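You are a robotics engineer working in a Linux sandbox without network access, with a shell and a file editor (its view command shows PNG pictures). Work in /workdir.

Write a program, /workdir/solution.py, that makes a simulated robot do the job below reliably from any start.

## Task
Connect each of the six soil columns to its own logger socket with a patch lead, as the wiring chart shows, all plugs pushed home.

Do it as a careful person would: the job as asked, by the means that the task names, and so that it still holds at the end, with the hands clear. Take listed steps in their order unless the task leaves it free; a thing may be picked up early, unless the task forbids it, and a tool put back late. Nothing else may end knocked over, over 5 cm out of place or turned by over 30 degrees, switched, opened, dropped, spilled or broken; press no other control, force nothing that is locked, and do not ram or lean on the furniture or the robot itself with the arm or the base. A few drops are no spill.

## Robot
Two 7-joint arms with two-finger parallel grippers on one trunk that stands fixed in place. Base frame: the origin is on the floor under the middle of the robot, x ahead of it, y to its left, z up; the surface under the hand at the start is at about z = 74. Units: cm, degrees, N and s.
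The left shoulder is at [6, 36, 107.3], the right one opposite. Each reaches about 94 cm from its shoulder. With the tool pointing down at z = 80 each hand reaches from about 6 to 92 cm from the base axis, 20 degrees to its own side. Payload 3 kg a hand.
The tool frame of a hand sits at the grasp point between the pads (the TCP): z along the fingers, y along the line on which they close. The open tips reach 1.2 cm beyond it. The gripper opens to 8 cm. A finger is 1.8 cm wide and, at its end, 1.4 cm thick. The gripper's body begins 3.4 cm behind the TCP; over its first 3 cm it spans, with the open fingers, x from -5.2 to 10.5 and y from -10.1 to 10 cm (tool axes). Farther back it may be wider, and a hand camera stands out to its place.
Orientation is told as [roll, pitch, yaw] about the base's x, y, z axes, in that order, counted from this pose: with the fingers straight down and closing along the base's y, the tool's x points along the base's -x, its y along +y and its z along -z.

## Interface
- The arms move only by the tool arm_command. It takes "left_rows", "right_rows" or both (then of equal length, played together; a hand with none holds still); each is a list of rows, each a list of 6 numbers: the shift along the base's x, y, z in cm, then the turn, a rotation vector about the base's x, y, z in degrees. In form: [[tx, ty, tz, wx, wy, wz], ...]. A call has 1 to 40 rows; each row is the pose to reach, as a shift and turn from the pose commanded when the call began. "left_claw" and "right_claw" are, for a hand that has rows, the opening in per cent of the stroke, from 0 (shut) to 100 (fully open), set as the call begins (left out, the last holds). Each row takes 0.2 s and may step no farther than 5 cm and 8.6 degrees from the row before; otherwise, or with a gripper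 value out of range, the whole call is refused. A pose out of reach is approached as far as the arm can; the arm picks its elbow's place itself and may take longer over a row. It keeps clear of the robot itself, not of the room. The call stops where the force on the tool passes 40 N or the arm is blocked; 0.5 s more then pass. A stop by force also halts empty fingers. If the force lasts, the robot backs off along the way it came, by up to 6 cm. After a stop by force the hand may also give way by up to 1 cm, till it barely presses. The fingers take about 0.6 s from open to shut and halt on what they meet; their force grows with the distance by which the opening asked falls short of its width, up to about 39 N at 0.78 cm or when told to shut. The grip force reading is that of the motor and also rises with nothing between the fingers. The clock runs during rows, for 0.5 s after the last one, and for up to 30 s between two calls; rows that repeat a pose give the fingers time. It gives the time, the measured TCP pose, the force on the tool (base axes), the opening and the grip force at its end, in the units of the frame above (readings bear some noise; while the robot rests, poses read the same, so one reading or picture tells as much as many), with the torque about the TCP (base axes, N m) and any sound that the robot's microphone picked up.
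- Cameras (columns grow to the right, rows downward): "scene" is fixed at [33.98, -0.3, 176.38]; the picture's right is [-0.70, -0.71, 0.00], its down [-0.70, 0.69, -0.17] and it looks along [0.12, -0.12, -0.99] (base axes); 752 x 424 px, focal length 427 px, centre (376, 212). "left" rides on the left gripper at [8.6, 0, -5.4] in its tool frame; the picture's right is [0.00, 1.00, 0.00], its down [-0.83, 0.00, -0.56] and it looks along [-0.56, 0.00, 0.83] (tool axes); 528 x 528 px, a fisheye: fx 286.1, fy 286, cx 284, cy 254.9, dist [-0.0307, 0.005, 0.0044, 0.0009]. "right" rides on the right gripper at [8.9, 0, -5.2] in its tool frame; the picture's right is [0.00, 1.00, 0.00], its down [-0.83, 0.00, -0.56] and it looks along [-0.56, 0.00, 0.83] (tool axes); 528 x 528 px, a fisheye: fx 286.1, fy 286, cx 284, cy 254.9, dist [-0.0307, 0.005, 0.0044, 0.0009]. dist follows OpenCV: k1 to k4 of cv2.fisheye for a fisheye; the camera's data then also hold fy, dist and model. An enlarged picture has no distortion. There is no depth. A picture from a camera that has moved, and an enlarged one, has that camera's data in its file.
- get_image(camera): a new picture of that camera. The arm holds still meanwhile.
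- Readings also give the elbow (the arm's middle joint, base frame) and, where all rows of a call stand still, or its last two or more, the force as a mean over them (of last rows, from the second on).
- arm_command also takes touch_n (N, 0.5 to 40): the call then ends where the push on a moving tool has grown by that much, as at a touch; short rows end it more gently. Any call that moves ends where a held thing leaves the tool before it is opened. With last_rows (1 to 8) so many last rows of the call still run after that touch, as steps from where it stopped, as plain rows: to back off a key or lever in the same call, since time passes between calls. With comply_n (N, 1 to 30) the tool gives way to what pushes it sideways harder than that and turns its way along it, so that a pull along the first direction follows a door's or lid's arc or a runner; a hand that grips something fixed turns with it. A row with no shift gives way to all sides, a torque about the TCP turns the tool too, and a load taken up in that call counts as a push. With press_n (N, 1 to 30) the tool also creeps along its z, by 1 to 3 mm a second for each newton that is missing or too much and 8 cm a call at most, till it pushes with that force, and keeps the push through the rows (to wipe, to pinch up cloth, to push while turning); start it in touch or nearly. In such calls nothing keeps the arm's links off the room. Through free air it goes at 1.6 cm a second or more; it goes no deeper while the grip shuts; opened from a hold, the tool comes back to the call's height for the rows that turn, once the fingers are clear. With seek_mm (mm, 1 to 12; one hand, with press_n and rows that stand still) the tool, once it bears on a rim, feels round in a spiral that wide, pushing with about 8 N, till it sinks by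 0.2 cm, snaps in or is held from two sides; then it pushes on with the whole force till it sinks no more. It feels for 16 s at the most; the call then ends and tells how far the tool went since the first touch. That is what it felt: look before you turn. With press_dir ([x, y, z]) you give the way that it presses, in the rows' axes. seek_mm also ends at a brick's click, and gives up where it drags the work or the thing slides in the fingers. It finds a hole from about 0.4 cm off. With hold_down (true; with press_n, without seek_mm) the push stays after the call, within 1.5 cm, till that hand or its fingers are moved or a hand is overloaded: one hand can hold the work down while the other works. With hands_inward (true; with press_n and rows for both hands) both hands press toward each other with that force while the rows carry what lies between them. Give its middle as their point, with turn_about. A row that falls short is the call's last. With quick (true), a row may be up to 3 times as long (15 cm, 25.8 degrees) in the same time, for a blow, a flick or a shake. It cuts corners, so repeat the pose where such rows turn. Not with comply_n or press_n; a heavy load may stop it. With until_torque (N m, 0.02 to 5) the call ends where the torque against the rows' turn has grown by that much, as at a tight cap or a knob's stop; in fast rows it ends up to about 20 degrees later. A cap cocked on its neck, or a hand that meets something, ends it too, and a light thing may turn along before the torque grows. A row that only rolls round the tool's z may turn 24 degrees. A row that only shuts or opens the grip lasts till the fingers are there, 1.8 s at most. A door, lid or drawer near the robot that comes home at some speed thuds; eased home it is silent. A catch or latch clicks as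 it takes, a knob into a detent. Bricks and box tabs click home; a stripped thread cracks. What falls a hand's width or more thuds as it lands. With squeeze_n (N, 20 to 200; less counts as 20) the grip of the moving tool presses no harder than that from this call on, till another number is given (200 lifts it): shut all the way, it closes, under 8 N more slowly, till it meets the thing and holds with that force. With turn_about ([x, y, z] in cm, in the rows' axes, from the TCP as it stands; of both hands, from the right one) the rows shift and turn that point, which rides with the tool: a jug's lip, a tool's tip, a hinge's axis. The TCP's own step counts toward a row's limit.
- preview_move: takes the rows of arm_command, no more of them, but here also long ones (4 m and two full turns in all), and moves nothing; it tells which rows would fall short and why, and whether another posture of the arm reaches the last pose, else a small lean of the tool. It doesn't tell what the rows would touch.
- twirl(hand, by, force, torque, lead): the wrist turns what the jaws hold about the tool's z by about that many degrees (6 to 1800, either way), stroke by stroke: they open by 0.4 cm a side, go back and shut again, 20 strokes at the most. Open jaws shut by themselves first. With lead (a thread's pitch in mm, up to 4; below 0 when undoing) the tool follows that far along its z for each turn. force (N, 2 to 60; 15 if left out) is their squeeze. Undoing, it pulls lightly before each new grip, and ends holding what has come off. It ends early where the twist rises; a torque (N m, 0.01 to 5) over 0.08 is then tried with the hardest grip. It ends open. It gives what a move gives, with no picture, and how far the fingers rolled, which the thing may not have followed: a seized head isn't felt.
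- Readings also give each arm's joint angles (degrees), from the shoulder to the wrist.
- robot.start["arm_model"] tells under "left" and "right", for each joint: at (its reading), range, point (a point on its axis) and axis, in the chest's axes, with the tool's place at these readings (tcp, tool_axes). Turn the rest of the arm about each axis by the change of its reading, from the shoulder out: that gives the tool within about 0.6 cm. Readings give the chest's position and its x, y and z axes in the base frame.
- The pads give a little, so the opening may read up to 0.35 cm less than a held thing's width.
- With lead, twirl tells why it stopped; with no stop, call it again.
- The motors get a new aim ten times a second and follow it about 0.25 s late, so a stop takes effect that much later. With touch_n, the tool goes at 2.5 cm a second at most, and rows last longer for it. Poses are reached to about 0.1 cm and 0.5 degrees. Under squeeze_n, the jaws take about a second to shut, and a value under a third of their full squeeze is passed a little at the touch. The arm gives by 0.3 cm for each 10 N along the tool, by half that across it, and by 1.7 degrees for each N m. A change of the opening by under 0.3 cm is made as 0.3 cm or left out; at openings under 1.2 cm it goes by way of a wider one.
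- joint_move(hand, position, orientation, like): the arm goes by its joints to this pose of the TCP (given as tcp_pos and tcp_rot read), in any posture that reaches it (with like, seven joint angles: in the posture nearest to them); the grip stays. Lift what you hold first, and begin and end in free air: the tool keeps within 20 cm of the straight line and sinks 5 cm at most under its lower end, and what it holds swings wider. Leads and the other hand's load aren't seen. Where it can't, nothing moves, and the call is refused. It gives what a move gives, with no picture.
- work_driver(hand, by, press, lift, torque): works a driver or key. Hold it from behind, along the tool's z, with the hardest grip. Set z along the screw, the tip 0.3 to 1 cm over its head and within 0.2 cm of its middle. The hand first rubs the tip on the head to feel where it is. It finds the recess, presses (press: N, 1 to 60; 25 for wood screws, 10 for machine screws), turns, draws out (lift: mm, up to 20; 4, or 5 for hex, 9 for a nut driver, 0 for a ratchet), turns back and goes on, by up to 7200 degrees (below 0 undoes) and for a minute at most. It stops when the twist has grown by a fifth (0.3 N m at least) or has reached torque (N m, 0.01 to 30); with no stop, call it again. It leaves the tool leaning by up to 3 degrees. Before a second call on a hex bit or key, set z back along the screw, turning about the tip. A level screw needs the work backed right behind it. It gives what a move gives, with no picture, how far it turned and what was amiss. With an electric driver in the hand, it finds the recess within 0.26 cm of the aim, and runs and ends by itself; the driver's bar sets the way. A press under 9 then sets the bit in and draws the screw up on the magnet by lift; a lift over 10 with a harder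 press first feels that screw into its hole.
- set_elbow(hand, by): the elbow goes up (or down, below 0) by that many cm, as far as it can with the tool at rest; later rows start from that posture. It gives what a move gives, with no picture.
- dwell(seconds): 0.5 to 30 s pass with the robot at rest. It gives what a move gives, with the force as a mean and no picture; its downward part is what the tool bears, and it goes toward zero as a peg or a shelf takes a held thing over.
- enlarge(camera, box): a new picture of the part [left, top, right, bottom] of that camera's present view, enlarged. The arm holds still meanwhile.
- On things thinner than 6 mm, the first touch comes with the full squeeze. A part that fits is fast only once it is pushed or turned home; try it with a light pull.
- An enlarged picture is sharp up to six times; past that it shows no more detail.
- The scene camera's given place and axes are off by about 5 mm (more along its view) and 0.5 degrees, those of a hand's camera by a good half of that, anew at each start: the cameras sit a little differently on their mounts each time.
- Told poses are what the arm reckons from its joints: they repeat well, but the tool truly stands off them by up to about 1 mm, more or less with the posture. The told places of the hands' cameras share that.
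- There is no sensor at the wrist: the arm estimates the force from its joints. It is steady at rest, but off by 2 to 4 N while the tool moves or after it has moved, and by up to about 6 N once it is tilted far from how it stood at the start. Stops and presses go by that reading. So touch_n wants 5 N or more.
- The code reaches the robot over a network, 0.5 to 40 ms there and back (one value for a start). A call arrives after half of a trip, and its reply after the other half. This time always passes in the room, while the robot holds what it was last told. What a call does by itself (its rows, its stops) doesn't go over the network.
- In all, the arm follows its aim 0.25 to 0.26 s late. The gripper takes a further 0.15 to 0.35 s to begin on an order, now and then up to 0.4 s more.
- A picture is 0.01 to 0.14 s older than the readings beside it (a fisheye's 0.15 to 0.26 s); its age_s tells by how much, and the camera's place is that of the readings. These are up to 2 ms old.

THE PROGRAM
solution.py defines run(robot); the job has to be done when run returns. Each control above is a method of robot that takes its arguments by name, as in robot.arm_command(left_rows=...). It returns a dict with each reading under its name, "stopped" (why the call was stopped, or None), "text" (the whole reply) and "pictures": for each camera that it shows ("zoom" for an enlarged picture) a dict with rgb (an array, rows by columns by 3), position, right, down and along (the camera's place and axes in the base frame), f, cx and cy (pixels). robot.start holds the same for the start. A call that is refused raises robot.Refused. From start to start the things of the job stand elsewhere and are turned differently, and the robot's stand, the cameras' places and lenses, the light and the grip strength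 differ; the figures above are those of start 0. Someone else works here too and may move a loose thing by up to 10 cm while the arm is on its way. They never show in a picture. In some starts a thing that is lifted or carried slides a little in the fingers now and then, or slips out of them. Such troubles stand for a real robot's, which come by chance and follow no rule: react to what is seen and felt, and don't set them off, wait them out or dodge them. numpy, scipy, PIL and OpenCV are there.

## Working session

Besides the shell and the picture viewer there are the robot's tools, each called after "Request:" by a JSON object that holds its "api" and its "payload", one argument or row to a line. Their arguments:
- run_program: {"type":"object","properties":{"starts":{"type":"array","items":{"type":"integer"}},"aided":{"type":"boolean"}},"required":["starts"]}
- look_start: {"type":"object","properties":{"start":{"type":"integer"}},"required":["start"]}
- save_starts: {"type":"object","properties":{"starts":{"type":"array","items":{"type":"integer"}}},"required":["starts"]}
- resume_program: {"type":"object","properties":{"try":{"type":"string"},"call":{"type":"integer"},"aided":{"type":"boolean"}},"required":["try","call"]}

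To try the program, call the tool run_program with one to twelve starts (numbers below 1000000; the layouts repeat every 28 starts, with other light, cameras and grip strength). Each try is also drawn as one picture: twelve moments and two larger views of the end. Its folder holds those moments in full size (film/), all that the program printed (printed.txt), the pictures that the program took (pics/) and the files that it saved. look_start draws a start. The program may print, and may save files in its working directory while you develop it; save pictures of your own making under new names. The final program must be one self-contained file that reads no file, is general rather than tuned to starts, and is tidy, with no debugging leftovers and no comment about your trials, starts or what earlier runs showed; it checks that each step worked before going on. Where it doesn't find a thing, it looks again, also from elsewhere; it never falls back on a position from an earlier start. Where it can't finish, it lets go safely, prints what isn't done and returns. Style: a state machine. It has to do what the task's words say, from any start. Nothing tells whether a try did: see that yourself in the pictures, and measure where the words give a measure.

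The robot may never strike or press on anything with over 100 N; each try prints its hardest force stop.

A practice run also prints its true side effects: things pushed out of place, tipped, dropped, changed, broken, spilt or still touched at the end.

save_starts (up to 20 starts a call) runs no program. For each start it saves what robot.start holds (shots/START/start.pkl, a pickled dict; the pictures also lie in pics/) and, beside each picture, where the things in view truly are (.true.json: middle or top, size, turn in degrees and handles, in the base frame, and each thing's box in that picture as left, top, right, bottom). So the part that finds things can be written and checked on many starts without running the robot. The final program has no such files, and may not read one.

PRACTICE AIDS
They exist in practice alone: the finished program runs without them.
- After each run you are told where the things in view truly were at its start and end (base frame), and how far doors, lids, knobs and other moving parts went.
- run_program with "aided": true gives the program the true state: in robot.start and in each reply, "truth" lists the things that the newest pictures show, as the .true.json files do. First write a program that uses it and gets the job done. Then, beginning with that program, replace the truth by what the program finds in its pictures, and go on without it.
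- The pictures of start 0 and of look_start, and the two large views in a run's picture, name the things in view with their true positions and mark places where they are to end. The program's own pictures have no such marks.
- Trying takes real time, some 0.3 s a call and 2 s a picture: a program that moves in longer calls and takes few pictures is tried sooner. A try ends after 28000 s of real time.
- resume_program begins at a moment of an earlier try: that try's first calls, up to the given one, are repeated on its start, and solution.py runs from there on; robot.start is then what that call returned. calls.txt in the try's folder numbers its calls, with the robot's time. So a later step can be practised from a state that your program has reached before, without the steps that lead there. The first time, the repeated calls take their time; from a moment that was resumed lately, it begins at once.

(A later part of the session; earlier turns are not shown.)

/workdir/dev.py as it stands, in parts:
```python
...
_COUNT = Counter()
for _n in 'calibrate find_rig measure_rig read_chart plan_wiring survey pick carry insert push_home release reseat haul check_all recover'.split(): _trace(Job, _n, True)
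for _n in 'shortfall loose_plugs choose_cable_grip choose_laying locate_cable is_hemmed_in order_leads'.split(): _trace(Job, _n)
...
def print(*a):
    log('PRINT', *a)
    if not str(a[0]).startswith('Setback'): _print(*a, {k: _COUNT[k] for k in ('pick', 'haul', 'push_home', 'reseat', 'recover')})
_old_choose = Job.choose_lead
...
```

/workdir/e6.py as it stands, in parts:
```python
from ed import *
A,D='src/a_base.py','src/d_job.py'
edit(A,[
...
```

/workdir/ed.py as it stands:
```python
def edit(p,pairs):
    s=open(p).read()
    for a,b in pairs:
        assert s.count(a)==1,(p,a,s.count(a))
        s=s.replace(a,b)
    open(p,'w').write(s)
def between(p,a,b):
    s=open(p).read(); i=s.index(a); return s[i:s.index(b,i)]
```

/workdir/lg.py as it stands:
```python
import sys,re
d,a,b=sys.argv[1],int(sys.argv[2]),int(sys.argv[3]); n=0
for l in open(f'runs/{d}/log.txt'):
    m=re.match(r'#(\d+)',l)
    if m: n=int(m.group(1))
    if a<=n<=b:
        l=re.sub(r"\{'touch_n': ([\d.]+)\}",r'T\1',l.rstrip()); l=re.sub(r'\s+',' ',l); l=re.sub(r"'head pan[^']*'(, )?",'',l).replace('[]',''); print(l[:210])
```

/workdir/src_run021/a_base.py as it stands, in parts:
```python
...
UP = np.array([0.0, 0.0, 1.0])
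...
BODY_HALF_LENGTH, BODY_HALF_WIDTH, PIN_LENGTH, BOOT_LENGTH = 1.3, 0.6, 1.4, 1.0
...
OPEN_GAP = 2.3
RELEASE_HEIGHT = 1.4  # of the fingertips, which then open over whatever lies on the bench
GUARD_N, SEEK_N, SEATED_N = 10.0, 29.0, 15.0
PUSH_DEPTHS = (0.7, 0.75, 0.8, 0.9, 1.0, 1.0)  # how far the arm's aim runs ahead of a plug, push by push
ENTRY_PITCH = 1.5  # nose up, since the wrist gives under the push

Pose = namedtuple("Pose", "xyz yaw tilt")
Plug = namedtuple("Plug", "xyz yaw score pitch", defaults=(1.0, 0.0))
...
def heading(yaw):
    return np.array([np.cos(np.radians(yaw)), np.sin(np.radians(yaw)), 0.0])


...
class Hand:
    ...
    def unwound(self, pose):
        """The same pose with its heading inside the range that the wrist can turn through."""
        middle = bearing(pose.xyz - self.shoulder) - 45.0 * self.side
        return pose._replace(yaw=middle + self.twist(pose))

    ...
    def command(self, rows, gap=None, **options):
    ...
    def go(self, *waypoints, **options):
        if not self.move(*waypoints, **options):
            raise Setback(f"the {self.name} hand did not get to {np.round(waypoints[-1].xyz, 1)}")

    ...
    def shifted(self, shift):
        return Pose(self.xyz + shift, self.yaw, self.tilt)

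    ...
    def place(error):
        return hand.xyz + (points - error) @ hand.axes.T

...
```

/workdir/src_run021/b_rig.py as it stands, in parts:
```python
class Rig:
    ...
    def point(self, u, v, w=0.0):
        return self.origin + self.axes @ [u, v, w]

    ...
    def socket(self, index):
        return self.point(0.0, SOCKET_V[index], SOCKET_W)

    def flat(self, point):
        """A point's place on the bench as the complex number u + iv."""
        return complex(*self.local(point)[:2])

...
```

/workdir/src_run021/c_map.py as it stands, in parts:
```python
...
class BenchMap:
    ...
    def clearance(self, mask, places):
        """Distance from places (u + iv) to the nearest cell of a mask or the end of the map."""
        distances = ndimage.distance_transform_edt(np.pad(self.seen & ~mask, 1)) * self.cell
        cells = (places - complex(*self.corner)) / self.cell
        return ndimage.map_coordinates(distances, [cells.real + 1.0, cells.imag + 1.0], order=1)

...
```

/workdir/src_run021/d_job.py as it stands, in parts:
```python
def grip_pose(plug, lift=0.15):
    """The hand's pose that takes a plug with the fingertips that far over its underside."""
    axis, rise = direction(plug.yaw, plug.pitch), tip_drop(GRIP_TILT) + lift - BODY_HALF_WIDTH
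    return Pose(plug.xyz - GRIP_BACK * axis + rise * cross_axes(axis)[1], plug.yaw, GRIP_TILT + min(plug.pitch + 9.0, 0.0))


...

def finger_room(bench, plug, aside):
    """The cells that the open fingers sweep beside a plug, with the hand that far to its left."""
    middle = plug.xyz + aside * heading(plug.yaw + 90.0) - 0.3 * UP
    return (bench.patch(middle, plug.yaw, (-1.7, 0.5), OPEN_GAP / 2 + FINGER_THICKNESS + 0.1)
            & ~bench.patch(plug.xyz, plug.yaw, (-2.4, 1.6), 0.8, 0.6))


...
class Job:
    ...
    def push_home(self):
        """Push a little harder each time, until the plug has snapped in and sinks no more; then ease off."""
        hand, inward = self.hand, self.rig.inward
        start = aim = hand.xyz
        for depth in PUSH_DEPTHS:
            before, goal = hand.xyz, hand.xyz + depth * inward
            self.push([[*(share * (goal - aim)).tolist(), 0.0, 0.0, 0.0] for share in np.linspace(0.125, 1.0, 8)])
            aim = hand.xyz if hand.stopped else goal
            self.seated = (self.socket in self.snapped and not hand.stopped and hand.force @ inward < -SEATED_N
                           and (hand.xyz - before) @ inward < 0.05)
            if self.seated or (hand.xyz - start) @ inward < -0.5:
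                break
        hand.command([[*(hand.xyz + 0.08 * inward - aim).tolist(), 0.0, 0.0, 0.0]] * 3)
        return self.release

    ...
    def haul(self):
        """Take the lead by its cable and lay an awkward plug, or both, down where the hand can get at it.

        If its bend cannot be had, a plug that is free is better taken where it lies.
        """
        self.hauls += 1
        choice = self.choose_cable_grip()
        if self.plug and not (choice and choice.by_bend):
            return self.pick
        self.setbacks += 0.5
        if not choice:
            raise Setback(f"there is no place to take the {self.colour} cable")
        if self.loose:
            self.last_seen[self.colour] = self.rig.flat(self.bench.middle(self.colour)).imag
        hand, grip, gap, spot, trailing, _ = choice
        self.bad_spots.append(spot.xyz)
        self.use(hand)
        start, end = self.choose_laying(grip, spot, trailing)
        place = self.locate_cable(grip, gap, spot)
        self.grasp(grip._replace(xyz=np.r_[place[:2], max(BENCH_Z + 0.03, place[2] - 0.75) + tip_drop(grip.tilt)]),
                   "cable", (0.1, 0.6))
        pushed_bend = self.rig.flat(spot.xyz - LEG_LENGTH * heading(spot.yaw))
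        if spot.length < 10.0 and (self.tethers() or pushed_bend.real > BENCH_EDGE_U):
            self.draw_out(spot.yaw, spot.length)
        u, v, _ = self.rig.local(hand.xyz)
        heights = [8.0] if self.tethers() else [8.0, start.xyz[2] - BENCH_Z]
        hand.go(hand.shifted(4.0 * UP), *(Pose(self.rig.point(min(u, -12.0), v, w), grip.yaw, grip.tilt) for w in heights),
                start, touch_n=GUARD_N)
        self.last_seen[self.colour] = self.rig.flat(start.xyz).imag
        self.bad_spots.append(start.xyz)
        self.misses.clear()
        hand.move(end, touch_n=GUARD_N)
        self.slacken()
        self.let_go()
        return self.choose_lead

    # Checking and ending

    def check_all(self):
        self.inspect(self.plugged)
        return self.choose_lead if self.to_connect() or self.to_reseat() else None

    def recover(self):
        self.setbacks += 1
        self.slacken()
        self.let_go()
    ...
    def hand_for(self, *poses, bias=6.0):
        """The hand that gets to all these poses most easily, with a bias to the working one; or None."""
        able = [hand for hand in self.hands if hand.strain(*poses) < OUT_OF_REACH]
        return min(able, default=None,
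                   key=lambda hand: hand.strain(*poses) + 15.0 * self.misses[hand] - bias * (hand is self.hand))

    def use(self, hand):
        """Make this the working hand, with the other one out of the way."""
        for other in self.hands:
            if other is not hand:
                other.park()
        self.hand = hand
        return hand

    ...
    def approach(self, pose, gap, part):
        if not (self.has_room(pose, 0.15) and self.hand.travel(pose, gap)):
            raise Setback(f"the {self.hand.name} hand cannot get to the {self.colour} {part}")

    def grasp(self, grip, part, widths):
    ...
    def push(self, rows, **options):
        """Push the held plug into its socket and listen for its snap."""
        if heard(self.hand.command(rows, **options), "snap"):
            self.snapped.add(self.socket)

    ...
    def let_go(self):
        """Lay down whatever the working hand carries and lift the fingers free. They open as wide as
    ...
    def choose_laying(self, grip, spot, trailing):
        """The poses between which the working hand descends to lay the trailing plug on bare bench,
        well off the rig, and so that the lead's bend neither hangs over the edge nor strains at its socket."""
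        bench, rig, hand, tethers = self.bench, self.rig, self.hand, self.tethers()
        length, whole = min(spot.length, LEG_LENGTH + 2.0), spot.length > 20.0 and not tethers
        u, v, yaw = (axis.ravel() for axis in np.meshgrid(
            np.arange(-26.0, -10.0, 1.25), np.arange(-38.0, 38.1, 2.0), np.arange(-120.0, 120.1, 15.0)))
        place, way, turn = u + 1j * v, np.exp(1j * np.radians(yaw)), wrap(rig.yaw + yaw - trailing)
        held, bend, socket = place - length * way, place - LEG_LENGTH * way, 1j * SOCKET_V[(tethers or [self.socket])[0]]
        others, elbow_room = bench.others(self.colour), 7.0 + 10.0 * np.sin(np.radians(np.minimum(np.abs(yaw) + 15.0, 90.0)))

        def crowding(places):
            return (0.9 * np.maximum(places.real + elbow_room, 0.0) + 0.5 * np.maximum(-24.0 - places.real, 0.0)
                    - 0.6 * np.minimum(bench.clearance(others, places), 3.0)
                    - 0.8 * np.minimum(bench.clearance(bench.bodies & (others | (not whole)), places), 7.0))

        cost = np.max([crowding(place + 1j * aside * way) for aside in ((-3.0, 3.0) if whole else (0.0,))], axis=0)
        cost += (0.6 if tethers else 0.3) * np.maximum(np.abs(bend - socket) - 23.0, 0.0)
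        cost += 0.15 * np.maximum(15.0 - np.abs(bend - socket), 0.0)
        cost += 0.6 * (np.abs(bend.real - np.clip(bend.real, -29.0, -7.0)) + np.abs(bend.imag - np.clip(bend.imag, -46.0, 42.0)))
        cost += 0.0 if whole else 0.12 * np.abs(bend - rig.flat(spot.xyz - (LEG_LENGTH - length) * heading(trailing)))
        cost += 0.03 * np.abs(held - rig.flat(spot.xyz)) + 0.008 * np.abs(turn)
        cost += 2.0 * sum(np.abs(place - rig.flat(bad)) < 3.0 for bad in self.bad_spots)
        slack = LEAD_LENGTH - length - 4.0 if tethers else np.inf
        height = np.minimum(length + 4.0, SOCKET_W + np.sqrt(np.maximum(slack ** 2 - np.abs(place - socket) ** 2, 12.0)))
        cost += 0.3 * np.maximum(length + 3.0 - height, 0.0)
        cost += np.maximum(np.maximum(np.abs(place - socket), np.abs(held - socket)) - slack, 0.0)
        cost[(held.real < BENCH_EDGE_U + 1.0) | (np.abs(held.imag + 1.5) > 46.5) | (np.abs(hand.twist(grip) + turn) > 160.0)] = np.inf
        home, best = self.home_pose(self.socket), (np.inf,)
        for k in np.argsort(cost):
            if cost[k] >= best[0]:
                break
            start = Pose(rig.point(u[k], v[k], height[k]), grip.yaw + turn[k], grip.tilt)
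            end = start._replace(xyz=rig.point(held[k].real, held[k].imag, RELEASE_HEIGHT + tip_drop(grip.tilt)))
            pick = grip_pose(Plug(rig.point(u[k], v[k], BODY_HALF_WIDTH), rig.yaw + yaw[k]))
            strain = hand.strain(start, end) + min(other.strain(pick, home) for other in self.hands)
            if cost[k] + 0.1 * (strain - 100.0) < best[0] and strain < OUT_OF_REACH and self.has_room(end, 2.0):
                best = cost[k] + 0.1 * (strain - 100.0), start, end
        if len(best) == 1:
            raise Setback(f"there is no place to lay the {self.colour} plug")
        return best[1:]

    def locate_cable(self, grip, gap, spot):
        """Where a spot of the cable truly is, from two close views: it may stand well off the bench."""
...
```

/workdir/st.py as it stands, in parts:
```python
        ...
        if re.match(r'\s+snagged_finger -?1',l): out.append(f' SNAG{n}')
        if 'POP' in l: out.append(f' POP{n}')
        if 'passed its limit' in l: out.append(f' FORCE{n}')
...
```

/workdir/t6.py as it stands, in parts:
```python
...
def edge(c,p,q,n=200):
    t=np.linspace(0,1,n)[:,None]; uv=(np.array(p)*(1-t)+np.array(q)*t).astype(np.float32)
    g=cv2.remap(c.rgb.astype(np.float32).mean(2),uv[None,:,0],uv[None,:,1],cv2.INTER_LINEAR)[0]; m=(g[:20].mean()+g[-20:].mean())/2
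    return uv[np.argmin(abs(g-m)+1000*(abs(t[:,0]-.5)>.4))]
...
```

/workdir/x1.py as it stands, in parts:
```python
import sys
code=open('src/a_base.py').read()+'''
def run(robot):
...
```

```bash
cd /workdir && python3 lg.py 021_start110 318 328 | cut -c1-170;  python3 lg.py 021_start110 347 376 | cut -c1-170; python3 lg.py 021_start114 227 238 | cut -c1-170
```

```text
#318 t848 l insert n5 T10.0 -> [71.17 22.97 79.66] y-0.1 t22.0 F [ 2. -2.4 -0.2] gap 1.08
#319 pic l insert
 fit_plug ([0.2, -0.34, 0.27], 0.80)
#320 t850 l insert n4 T10.0 -> [72.49 23.06 79.84] y-0.2 t22.1 F [ 1.4 -1. -0.9] gap 1.08
#321 t854 l insert n5 {'press_n': 29.0, 'press_dir': [0.9999946497342248, -0.003271162320178096, 0.0], 'seek_mm': 6} -> [74.87 23. 79.96] y-0.4 t19.6 F [-0.7 -2.5 -1. ] g
== push_home red socket 6 plug ([-25.2, 13.91, 0.6], -92.00, 0.86)
#322 t857 l push_home n8 -> [74.88 22.99 79.96] y-0.4 t18.9 F [-25.8 0.1 3.8] gap 1.1
#323 t859 l push_home n8 -> [74.89 22.99 79.96] y-0.3 t18.8 F [-25.4 -0.1 3.6] gap 1.1
#324 t861 l push_home n8 -> [74.96 22.98 79.95] y-0.3 t18.8 F [-25.9 -0.5 4.6] gap 1.1 ['heard: snap'] SNAP
#325 t863 l push_home n8 -> [75.05 22.97 79.93] y-0.4 t18.7 F [-30.3 0.5 4.8] gap 1.1
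#326 t865 l push_home n8 -> [75.08 22.96 79.89] y-0.3 t18.5 F [-4.7 0. 0.9] gap 1.1 stopped in row 8 (left hand): the force on the tool passed its limit a
#327 t867 l push_home n8 -> [75.1 22.98 79.85] y-0.4 t17.5 F [-35.3 0.7 7.9] gap 1.1
#328 t868 l push_home n3 -> [75.09 22.98 79.8 ] y-0.4 t18.4 F [-5.7 -2.8 2.2] gap 1.1
== release red socket 6 plug ([-25.2, 13.91, 0.6], -92.00, 0.86)
#347 t919 l insert n5 T10.0 -> [ 71.06 -10.12 79.65] y-0.2 t22.2 F [ 1.1 -1. 0.4] gap 1.08
#348 pic l insert
 fit_plug ([0.27, 0.03, 1.37], 0.79)
#349 t921 l insert n4 T10.0 -> [ 72.27 -10.11 79.47] y-0.2 t22.2 F [ 2.6 -1.1 -1.7] gap 1.08
#350 t939 l insert n5 {'press_n': 29.0, 'press_dir': [0.9999946497342248, -0.003271162320178096, 0.0], 'seek_mm': 6} -> [ 74.51 -10.24 79.64] y2.3 t19.7 F [-11.9 2.2 2.2]
== push_home red socket 2 plug ([-29.0, 13.41, 0.6], -92.00, 0.79)
#351 t941 l push_home n8 -> [ 74.63 -10.24 79.62] y2.5 t19.4 F [-31.2 9.4 7.2] gap 1.1
#352 t944 l push_home n8 -> [ 74.98 -10.23 79.57] y2.3 t19.5 F [-24.9 6.5 5.5] gap 1.1 ['heard: snap'] SNAP
#353 t945 l push_home n8 -> [ 74.99 -10.23 79.56] y2.1 t19.3 F [-4.9 3.4 2.6] gap 1.1 stopped in row 7 (left hand): the force on the tool passed its limit a
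#354 t948 l push_home n8 -> [ 75.02 -10.24 79.56] y1.9 t18.7 F [-5.4 4.3 2.4] gap 1.1 stopped in row 8 (left hand): the force on the tool passed its limit a
#355 t950 l push_home n8 -> [ 75.06 -10.25 79.59] y1.8 t18.0 F [-5.6 4.3 2.9] gap 1.1 stopped in row 8 (left hand): the force on the tool passed its limit a
#356 t952 l push_home n8 -> [ 75.08 -10.26 79.58] y1.6 t17.5 F [-6.4 4.2 3.3] gap 1.1 stopped in row 8 (left hand): the force on the tool passed its limit a
#357 t953 l push_home n3 -> [ 75.08 -10.26 79.58] y1.6 t17.5 F [-6.5 3.3 3.2] gap 1.1
== release red socket 2 plug ([-29.0, 13.41, 0.6], -92.00, 0.79)
#358 t956 l set_gap<let_go<release n6 gap>2.3 -> [ 75.08 -10.25 79.59] y1.6 t17.5 F [ 1.1 -2. -0.9] gap 2.3
#359 t960 l hover<let_go<release n4 T10.0 -> [ 75.2 -10.26 86.3 ] y1.6 t17.5 F [ 1.9 -0.6 1.3] gap 2.3
#360 pic l snagged_finger<let_go<release
 snagged_finger 0
#361 t965 l retire<park<use n23 -> [ 39.99 49.99 107.99] y-0.0 t-0.0 F [ 1.2 -1.4 -0.3] gap 2.3
#362 straighten l [34, -50, -48, 147, -36, 75, 9] -> [-23, -33, 0, 149, 0, 64, -22]
#363 t971 r shortfall<inspect<release n18 -> [ 71.99 -10.14 91.95] y0.0 t-0.1 F [0.7 0.7 0. ] gap 2.3
#364 pic r shortfall<inspect<release
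 shortfall 0.28
== reseat red socket 2 plug ([-29.0, 13.41, 0.6], -92.00, 0.79)
#365 t974 r retire<reseat n7 -> [ 64.96 -10.13 96. ] y-0.5 t-0.1 F [0.9 1.8 0.6] gap 2.3
#366 t975 r reseat n6 gap>2.3 -> [ 74.89 -10.09 92.01] y-0.1 t22.0 F [0.8 0.6 0. ] gap 2.3
#367 t979 r reseat n4 T10.0 gap>2.3 -> [ 74.97 -10.21 85.44] y-0.3 t22.2 F [-0.9 1.6 1. ] gap 2.3
#368 t981 r grasp<reseat n3 T10.0 -> [ 74.99 -10.14 82.52] y-0.1 t21.9 F [0.5 1.5 0. ] gap 2.3
#369 t983 r grasp<reseat n8 T7.0 -> [ 74.91 -10.17 79.83] y-0.3 t22.1 F [0.6 2.5 1.5] gap 2.3
#370 t985 r grasp<reseat n6 T7.0 -> [ 75.07 -10.07 79.48] y-0.1 t21.9 F [0.1 2.5 0.1] gap 2.3
#371 t987 r set_gap<grasp<reseat n6 gap>0.0 -> [ 75.05 -10.09 79.47] y-0.2 t21.9 F [-0.5 1.1 0.3] gap 1.1
== push_home red socket 2 plug ([-29.0, 13.41, 0.6], -92.00, 0.79)
#372 t989 r push_home n8 -> [ 75.08 -10.09 79.49] y-0.1 t21.5 F [-20.8 -1.8 4.8] gap 1.1
#373 t990 r push_home n3 -> [ 75.07 -10.1 79.48] y-0.1 t21.7 F [-2.5 2.4 0.1] gap 1.1
== release red socket 2 plug ([-29.0, 13.41, 0.6], -92.00, 0.79)
#374 t992 r set_gap<let_go<release n6 gap>2.3 -> [ 75.09 -10.1 79.52] y-0.1 t21.7 F [1.6 2.8 1. ] gap 2.3
#375 t996 r hover<let_go<release n4 T10.0 -> [ 75.1 -10.08 86.44] y-0.3 t22.0 F [-0.3 0.3 -0.7] gap 2.3
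#376 pic r snagged_finger<let_go<release
 snagged_finger 0
#227 t598 r carry n20 T10.0 -> [69.45 -6.32 83.43] y-0.1 t21.9 F [ 0.2 -0.6 0.4] gap 1.1
== insert yellow socket 5 plug ([-24.7, -7.0, 0.6], 107.00, 0.77)
#228 t601 r insert n5 T10.0 -> [71.08 -6.33 79.61] y-0.2 t22.4 F [ 2. -2. -0.3] gap 1.1
#229 pic r insert
 fit_plug ([0.09, -0.21, 4.63], 0.77)
#230 t602 r insert n4 T10.0 -> [72.61 -6.36 79.85] y-0.2 t18.7 F [ 0.5 -0.7 -0.5] gap 1.1
#231 t621 r insert n5 {'press_n': 29.0, 'press_dir': [0.9999919769110602, -0.004005760041440866, 0.0], 'seek_mm': 6} -> [74.72 -6.27 79.95] y-0.1 t17.1 F [-14.8 -4.4 1.5]
== push_home yellow socket 5 plug ([-24.7, -7.0, 0.6], 107.00, 0.77)
#232 t623 r push_home n8 -> [75.19 -6.28 79.95] y-0.1 t17.0 F [-23.3 -6. 3.6] gap 1.1 ['heard: snap'] SNAP
#233 t625 r push_home n8 -> [75.21 -6.28 79.94] y0.0 t16.6 F [-4.5 -2.8 1.2] gap 1.1 stopped in row 8 (right hand): the force on the tool passed its limit
#234 t627 r push_home n8 -> [75.22 -6.27 79.93] y0.1 t16.0 F [-28.6 -7.5 8. ] gap 1.1
#235 t628 r push_home n3 -> [75.21 -6.28 79.91] y0.0 t16.5 F [-8.4 -2.9 2.6] gap 1.1
== release yellow socket 5 plug ([-24.7, -7.0, 0.6], 107.00, 0.77)
#236 t631 r set_gap<let_go<release n6 gap>2.3 -> [75.21 -6.28 79.91] y0.0 t16.6 F [-0.6 -0.9 -0.3] gap 2.32
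#237 t635 r hover<let_go<release n4 T10.0 -> [75.38 -6.28 86.37] y0.0 t16.6 F [ 0.5 -1.2 -0.2] gap 2.32
#238 pic r snagged_finger<let_go<release
 snagged_finger 0
```

```bash
cd /workdir && cat > e7.py <<'EOF'
from ed import *
A,D='src/a_base.py','src/d_job.py'
edit(A,[
("PUSH_DEPTHS = (0.7, 0.75, 0.8, 0.9, 1.0, 1.0)  # how far the arm's aim runs ahead of a plug, push by push\n",
 "PUSH_DEPTH, PUSH_GAIN = 0.7, 0.06  # how far the arm's aim runs ahead of a plug, and how that grows push by push\n"),
("RELEASE_HEIGHT = 1.4","RUN_UP = 8.0  # a whole lead is laid down with this much drag, or a leg may buckle aside\nRELEASE_HEIGHT = 1.4"),
])
edit(D,[
(between(D,"        start = aim = hand.xyz\n        for depth","        hand.command([[*(hand.xyz + 0.08"),
'''        start, aim, depth = hand.xyz, hand.xyz, PUSH_DEPTH
        for _ in range(6):
            was_in, before, goal = self.socket in self.snapped, hand.xyz, hand.xyz + depth * inward
            self.push([[*(share * (goal - aim)).tolist(), 0.0, 0.0, 0.0] for share in np.linspace(0.125, 1.0, 8)])
            aim = hand.xyz if hand.stopped else goal
            self.seated = was_in and (hand.xyz - before) @ inward < 0.05 and (hand.stopped or hand.force @ inward < -SEATED_N)
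            if self.seated or hand.stopped or (hand.xyz - start) @ inward < -0.5:
                break
            depth += PUSH_GAIN * (self.socket not in self.snapped)
'''.replace(" or (hand.xyz - start) @ inward < -0.5","").replace("start, aim, depth = hand.xyz, hand.xyz, PUSH_DEPTH","aim, depth = hand.xyz, PUSH_DEPTH")),
("""        if self.plug and not (choice and choice.by_bend):
            return self.pick
        self.setbacks += 0.5
""","""        by_bend = choice and choice.by_bend
        if self.plug and not by_bend:
            return self.pick
        self.setbacks += 0.5
        if not by_bend and len(self.loose) == 2 and lie_side_by_side(*self.loose) and self.hauls % 2:
            return self.gather
"""),
("        start, end = self.choose_laying(grip, spot, trailing)\n        place = self.locate_cable(grip, gap, spot)\n",
 "        landing, start, end = self.choose_laying(grip, spot, trailing)\n        place = self.locate_cable(grip, gap, spot)\n"),
("""        self.last_seen[self.colour] = self.rig.flat(start.xyz).imag
        self.bad_spots.append(start.xyz)
""","""        self.last_seen[self.colour] = self.rig.flat(landing).imag
        self.bad_spots.append(landing)
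"""),
("    # Checking and ending\n",'''    def gather(self):
        """Take two plugs that lie side by side in one grip and draw their lead in, off the bench's edge."""
        first, second = self.loose
        grip = grip_pose(Plug((first.xyz + second.xyz) / 2.0, first.yaw))
        hand = self.use(self.hand_for(grip) or self.hand)
        grip = hand.unwound(grip)
        self.approach(grip._replace(xyz=grip.xyz + 8.0 * UP), OPEN_GAP + 0.3 + np.linalg.norm(first.xyz - second.xyz), "plugs")
        self.grasp(grip, "plugs", (0.95, 3.0))
        aside = np.copysign(12.0, heading(first.yaw) @ self.rig.leftward)
        v = self.last_seen[self.colour] = np.clip(self.rig.flat(grip.xyz).imag + aside, -30.0, 30.0)
        hand.go(hand.shifted(3.0 * UP), grip._replace(xyz=self.rig.point(-14.0, v, 7.0)), touch_n=GUARD_N)
        self.let_go()
        return self.choose_lead

    # Checking and ending
'''),
("def finger_room(",'''def lie_side_by_side(first, second):
    along, across = (abs((second.xyz - first.xyz) @ heading(first.yaw + turn)) for turn in (0.0, 90.0))
    return along < 2.0 and across < 2.6


def finger_room('''),
('''        """The poses between which the working hand descends to lay the trailing plug on bare bench,
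        well off the rig, and so that the lead's bend neither hangs over the edge nor strains at its socket."""''',
'''        """A place on bare bench for the trailing plug, well off the rig, from which the lead's bend neither hangs
        over the edge nor strains at its socket; and the poses between which the hand descends to lay it there."""'''),
("""        cost += (0.6 if tethers else 0.3) *""","""        if whole:
            cost -= 0.2 * np.minimum(bench.clearance(others, place + RUN_UP / 2 * way), 5.0)
        cost += (0.6 if tethers else 0.3) *"""),
("""            start = Pose(rig.point(u[k], v[k], height[k]), grip.yaw + turn[k], grip.tilt)
""","""            landing, back = rig.point(u[k], v[k], BODY_HALF_WIDTH), place[k] + whole * RUN_UP * way[k]
            start = Pose(rig.point(back.real, back.imag, height[k]), grip.yaw + turn[k], grip.tilt)
"""),
("grip_pose(Plug(rig.point(u[k], v[k], BODY_HALF_WIDTH), rig.yaw + yaw[k]))","grip_pose(Plug(landing, rig.yaw + yaw[k]))"),
("best = cost[k] + 0.1 * (strain - 100.0), start, end","best = cost[k] + 0.1 * (strain - 100.0), landing, start, end"),
])
edit('dev.py',[("reseat haul check_all","reseat haul gather check_all"),("'haul', 'push_home'","'haul', 'gather', 'push_home'")])
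edit('st.py',[("        if 'POP' in l:","        if l.startswith('== gather'): out.append(' GATHER')\n        if 'thud' in l: out.append(f' THUD{n}')\n        if 'POP' in l:")])
EOF
python3 e7.py && python3 build.py dev.py && sed -n '/def push_home/,/def release/p;/def choose_laying/,/def locate_cable/p' src/d_job.py
```

```text
1562 lines
    def push_home(self):
        """Push a little harder each time, until the plug has snapped in and sinks no more; then ease off."""
        hand, inward = self.hand, self.rig.inward
        aim, depth = hand.xyz, PUSH_DEPTH
        for _ in range(6):
            was_in, before, goal = self.socket in self.snapped, hand.xyz, hand.xyz + depth * inward
            self.push([[*(share * (goal - aim)).tolist(), 0.0, 0.0, 0.0] for share in np.linspace(0.125, 1.0, 8)])
            aim = hand.xyz if hand.stopped else goal
            self.seated = was_in and (hand.xyz - before) @ inward < 0.05 and (hand.stopped or hand.force @ inward < -SEATED_N)
            if self.seated or hand.stopped:
                break
            depth += PUSH_GAIN * (self.socket not in self.snapped)
        hand.command([[*(hand.xyz + 0.08 * inward - aim).tolist(), 0.0, 0.0, 0.0]] * 3)
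        return self.release

    def release(self):
    def choose_laying(self, grip, spot, trailing):
        """A place on bare bench for the trailing plug, well off the rig, from which the lead's bend neither hangs
        over the edge nor strains at its socket; and the poses between which the hand descends to lay it there."""
        bench, rig, hand, tethers = self.bench, self.rig, self.hand, self.tethers()
        length, whole = min(spot.length, LEG_LENGTH + 2.0), spot.length > 20.0 and not tethers
        u, v, yaw = (axis.ravel() for axis in np.meshgrid(
            np.arange(-26.0, -10.0, 1.25), np.arange(-38.0, 38.1, 2.0), np.arange(-120.0, 120.1, 15.0)))
        place, way, turn = u + 1j * v, np.exp(1j * np.radians(yaw)), wrap(rig.yaw + yaw - trailing)
        held, bend, socket = place - length * way, place - LEG_LENGTH * way, 1j * SOCKET_V[(tethers or [self.socket])[0]]
        others, elbow_room = bench.others(self.colour), 7.0 + 10.0 * np.sin(np.radians(np.minimum(np.abs(yaw) + 15.0, 90.0)))

        def crowding(places):
            return (0.9 * np.maximum(places.real + elbow_room, 0.0) + 0.5 * np.maximum(-24.0 - places.real, 0.0)
                    - 0.6 * np.minimum(bench.clearance(others, places), 3.0)
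                    - 0.8 * np.minimum(bench.clearance(bench.bodies & (others | (not whole)), places), 7.0))

        cost = np.max([crowding(place + 1j * aside * way) for aside in ((-3.0, 3.0) if whole else (0.0,))], axis=0)
        if whole:
            cost -= 0.2 * np.minimum(bench.clearance(others, place + RUN_UP / 2 * way), 5.0)
        cost += (0.6 if tethers else 0.3) * np.maximum(np.abs(bend - socket) - 23.0, 0.0)
        cost += 0.15 * np.maximum(15.0 - np.abs(bend - socket), 0.0)
        cost += 0.6 * (np.abs(bend.real - np.clip(bend.real, -29.0, -7.0)) + np.abs(bend.imag - np.clip(bend.imag, -46.0, 42.0)))
        cost += 0.0 if whole else 0.12 * np.abs(bend - rig.flat(spot.xyz - (LEG_LENGTH - length) * heading(trailing)))
        cost += 0.03 * np.abs(held - rig.flat(spot.xyz)) + 0.008 * np.abs(turn)
        cost += 2.0 * sum(np.abs(place - rig.flat(bad)) < 3.0 for bad in self.bad_spots)
        slack = LEAD_LENGTH - length - 4.0 if tethers else np.inf
        height = np.minimum(length + 4.0, SOCKET_W + np.sqrt(np.maximum(slack ** 2 - np.abs(place - socket) ** 2, 12.0)))
        cost += 0.3 * np.maximum(length + 3.0 - height, 0.0)
        cost += np.maximum(np.maximum(np.abs(place - socket), np.abs(held - socket)) - slack, 0.0)
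        cost[(held.real < BENCH_EDGE_U + 1.0) | (np.abs(held.imag + 1.5) > 46.5) | (np.abs(hand.twist(grip) + turn) > 160.0)] = np.inf
        home, best = self.home_pose(self.socket), (np.inf,)
        for k in np.argsort(cost):
            if cost[k] >= best[0]:
                break
            landing, back = rig.point(u[k], v[k], BODY_HALF_WIDTH), place[k] + whole * RUN_UP * way[k]
            start = Pose(rig.point(back.real, back.imag, height[k]), grip.yaw + turn[k], grip.tilt)
            end = start._replace(xyz=rig.point(held[k].real, held[k].imag, RELEASE_HEIGHT + tip_drop(grip.tilt)))
            pick = grip_pose(Plug(landing, rig.yaw + yaw[k]))
            strain = hand.strain(start, end) + min(other.strain(pick, home) for other in self.hands)
            if cost[k] + 0.1 * (strain - 100.0) < best[0] and strain < OUT_OF_REACH and self.has_room(end, 2.0):
                best = cost[k] + 0.1 * (strain - 100.0), landing, start, end
        if len(best) == 1:
            raise Setback(f"there is no place to lay the {self.colour} plug")
        return best[1:]

    def locate_cable(self, grip, gap, spot):
```

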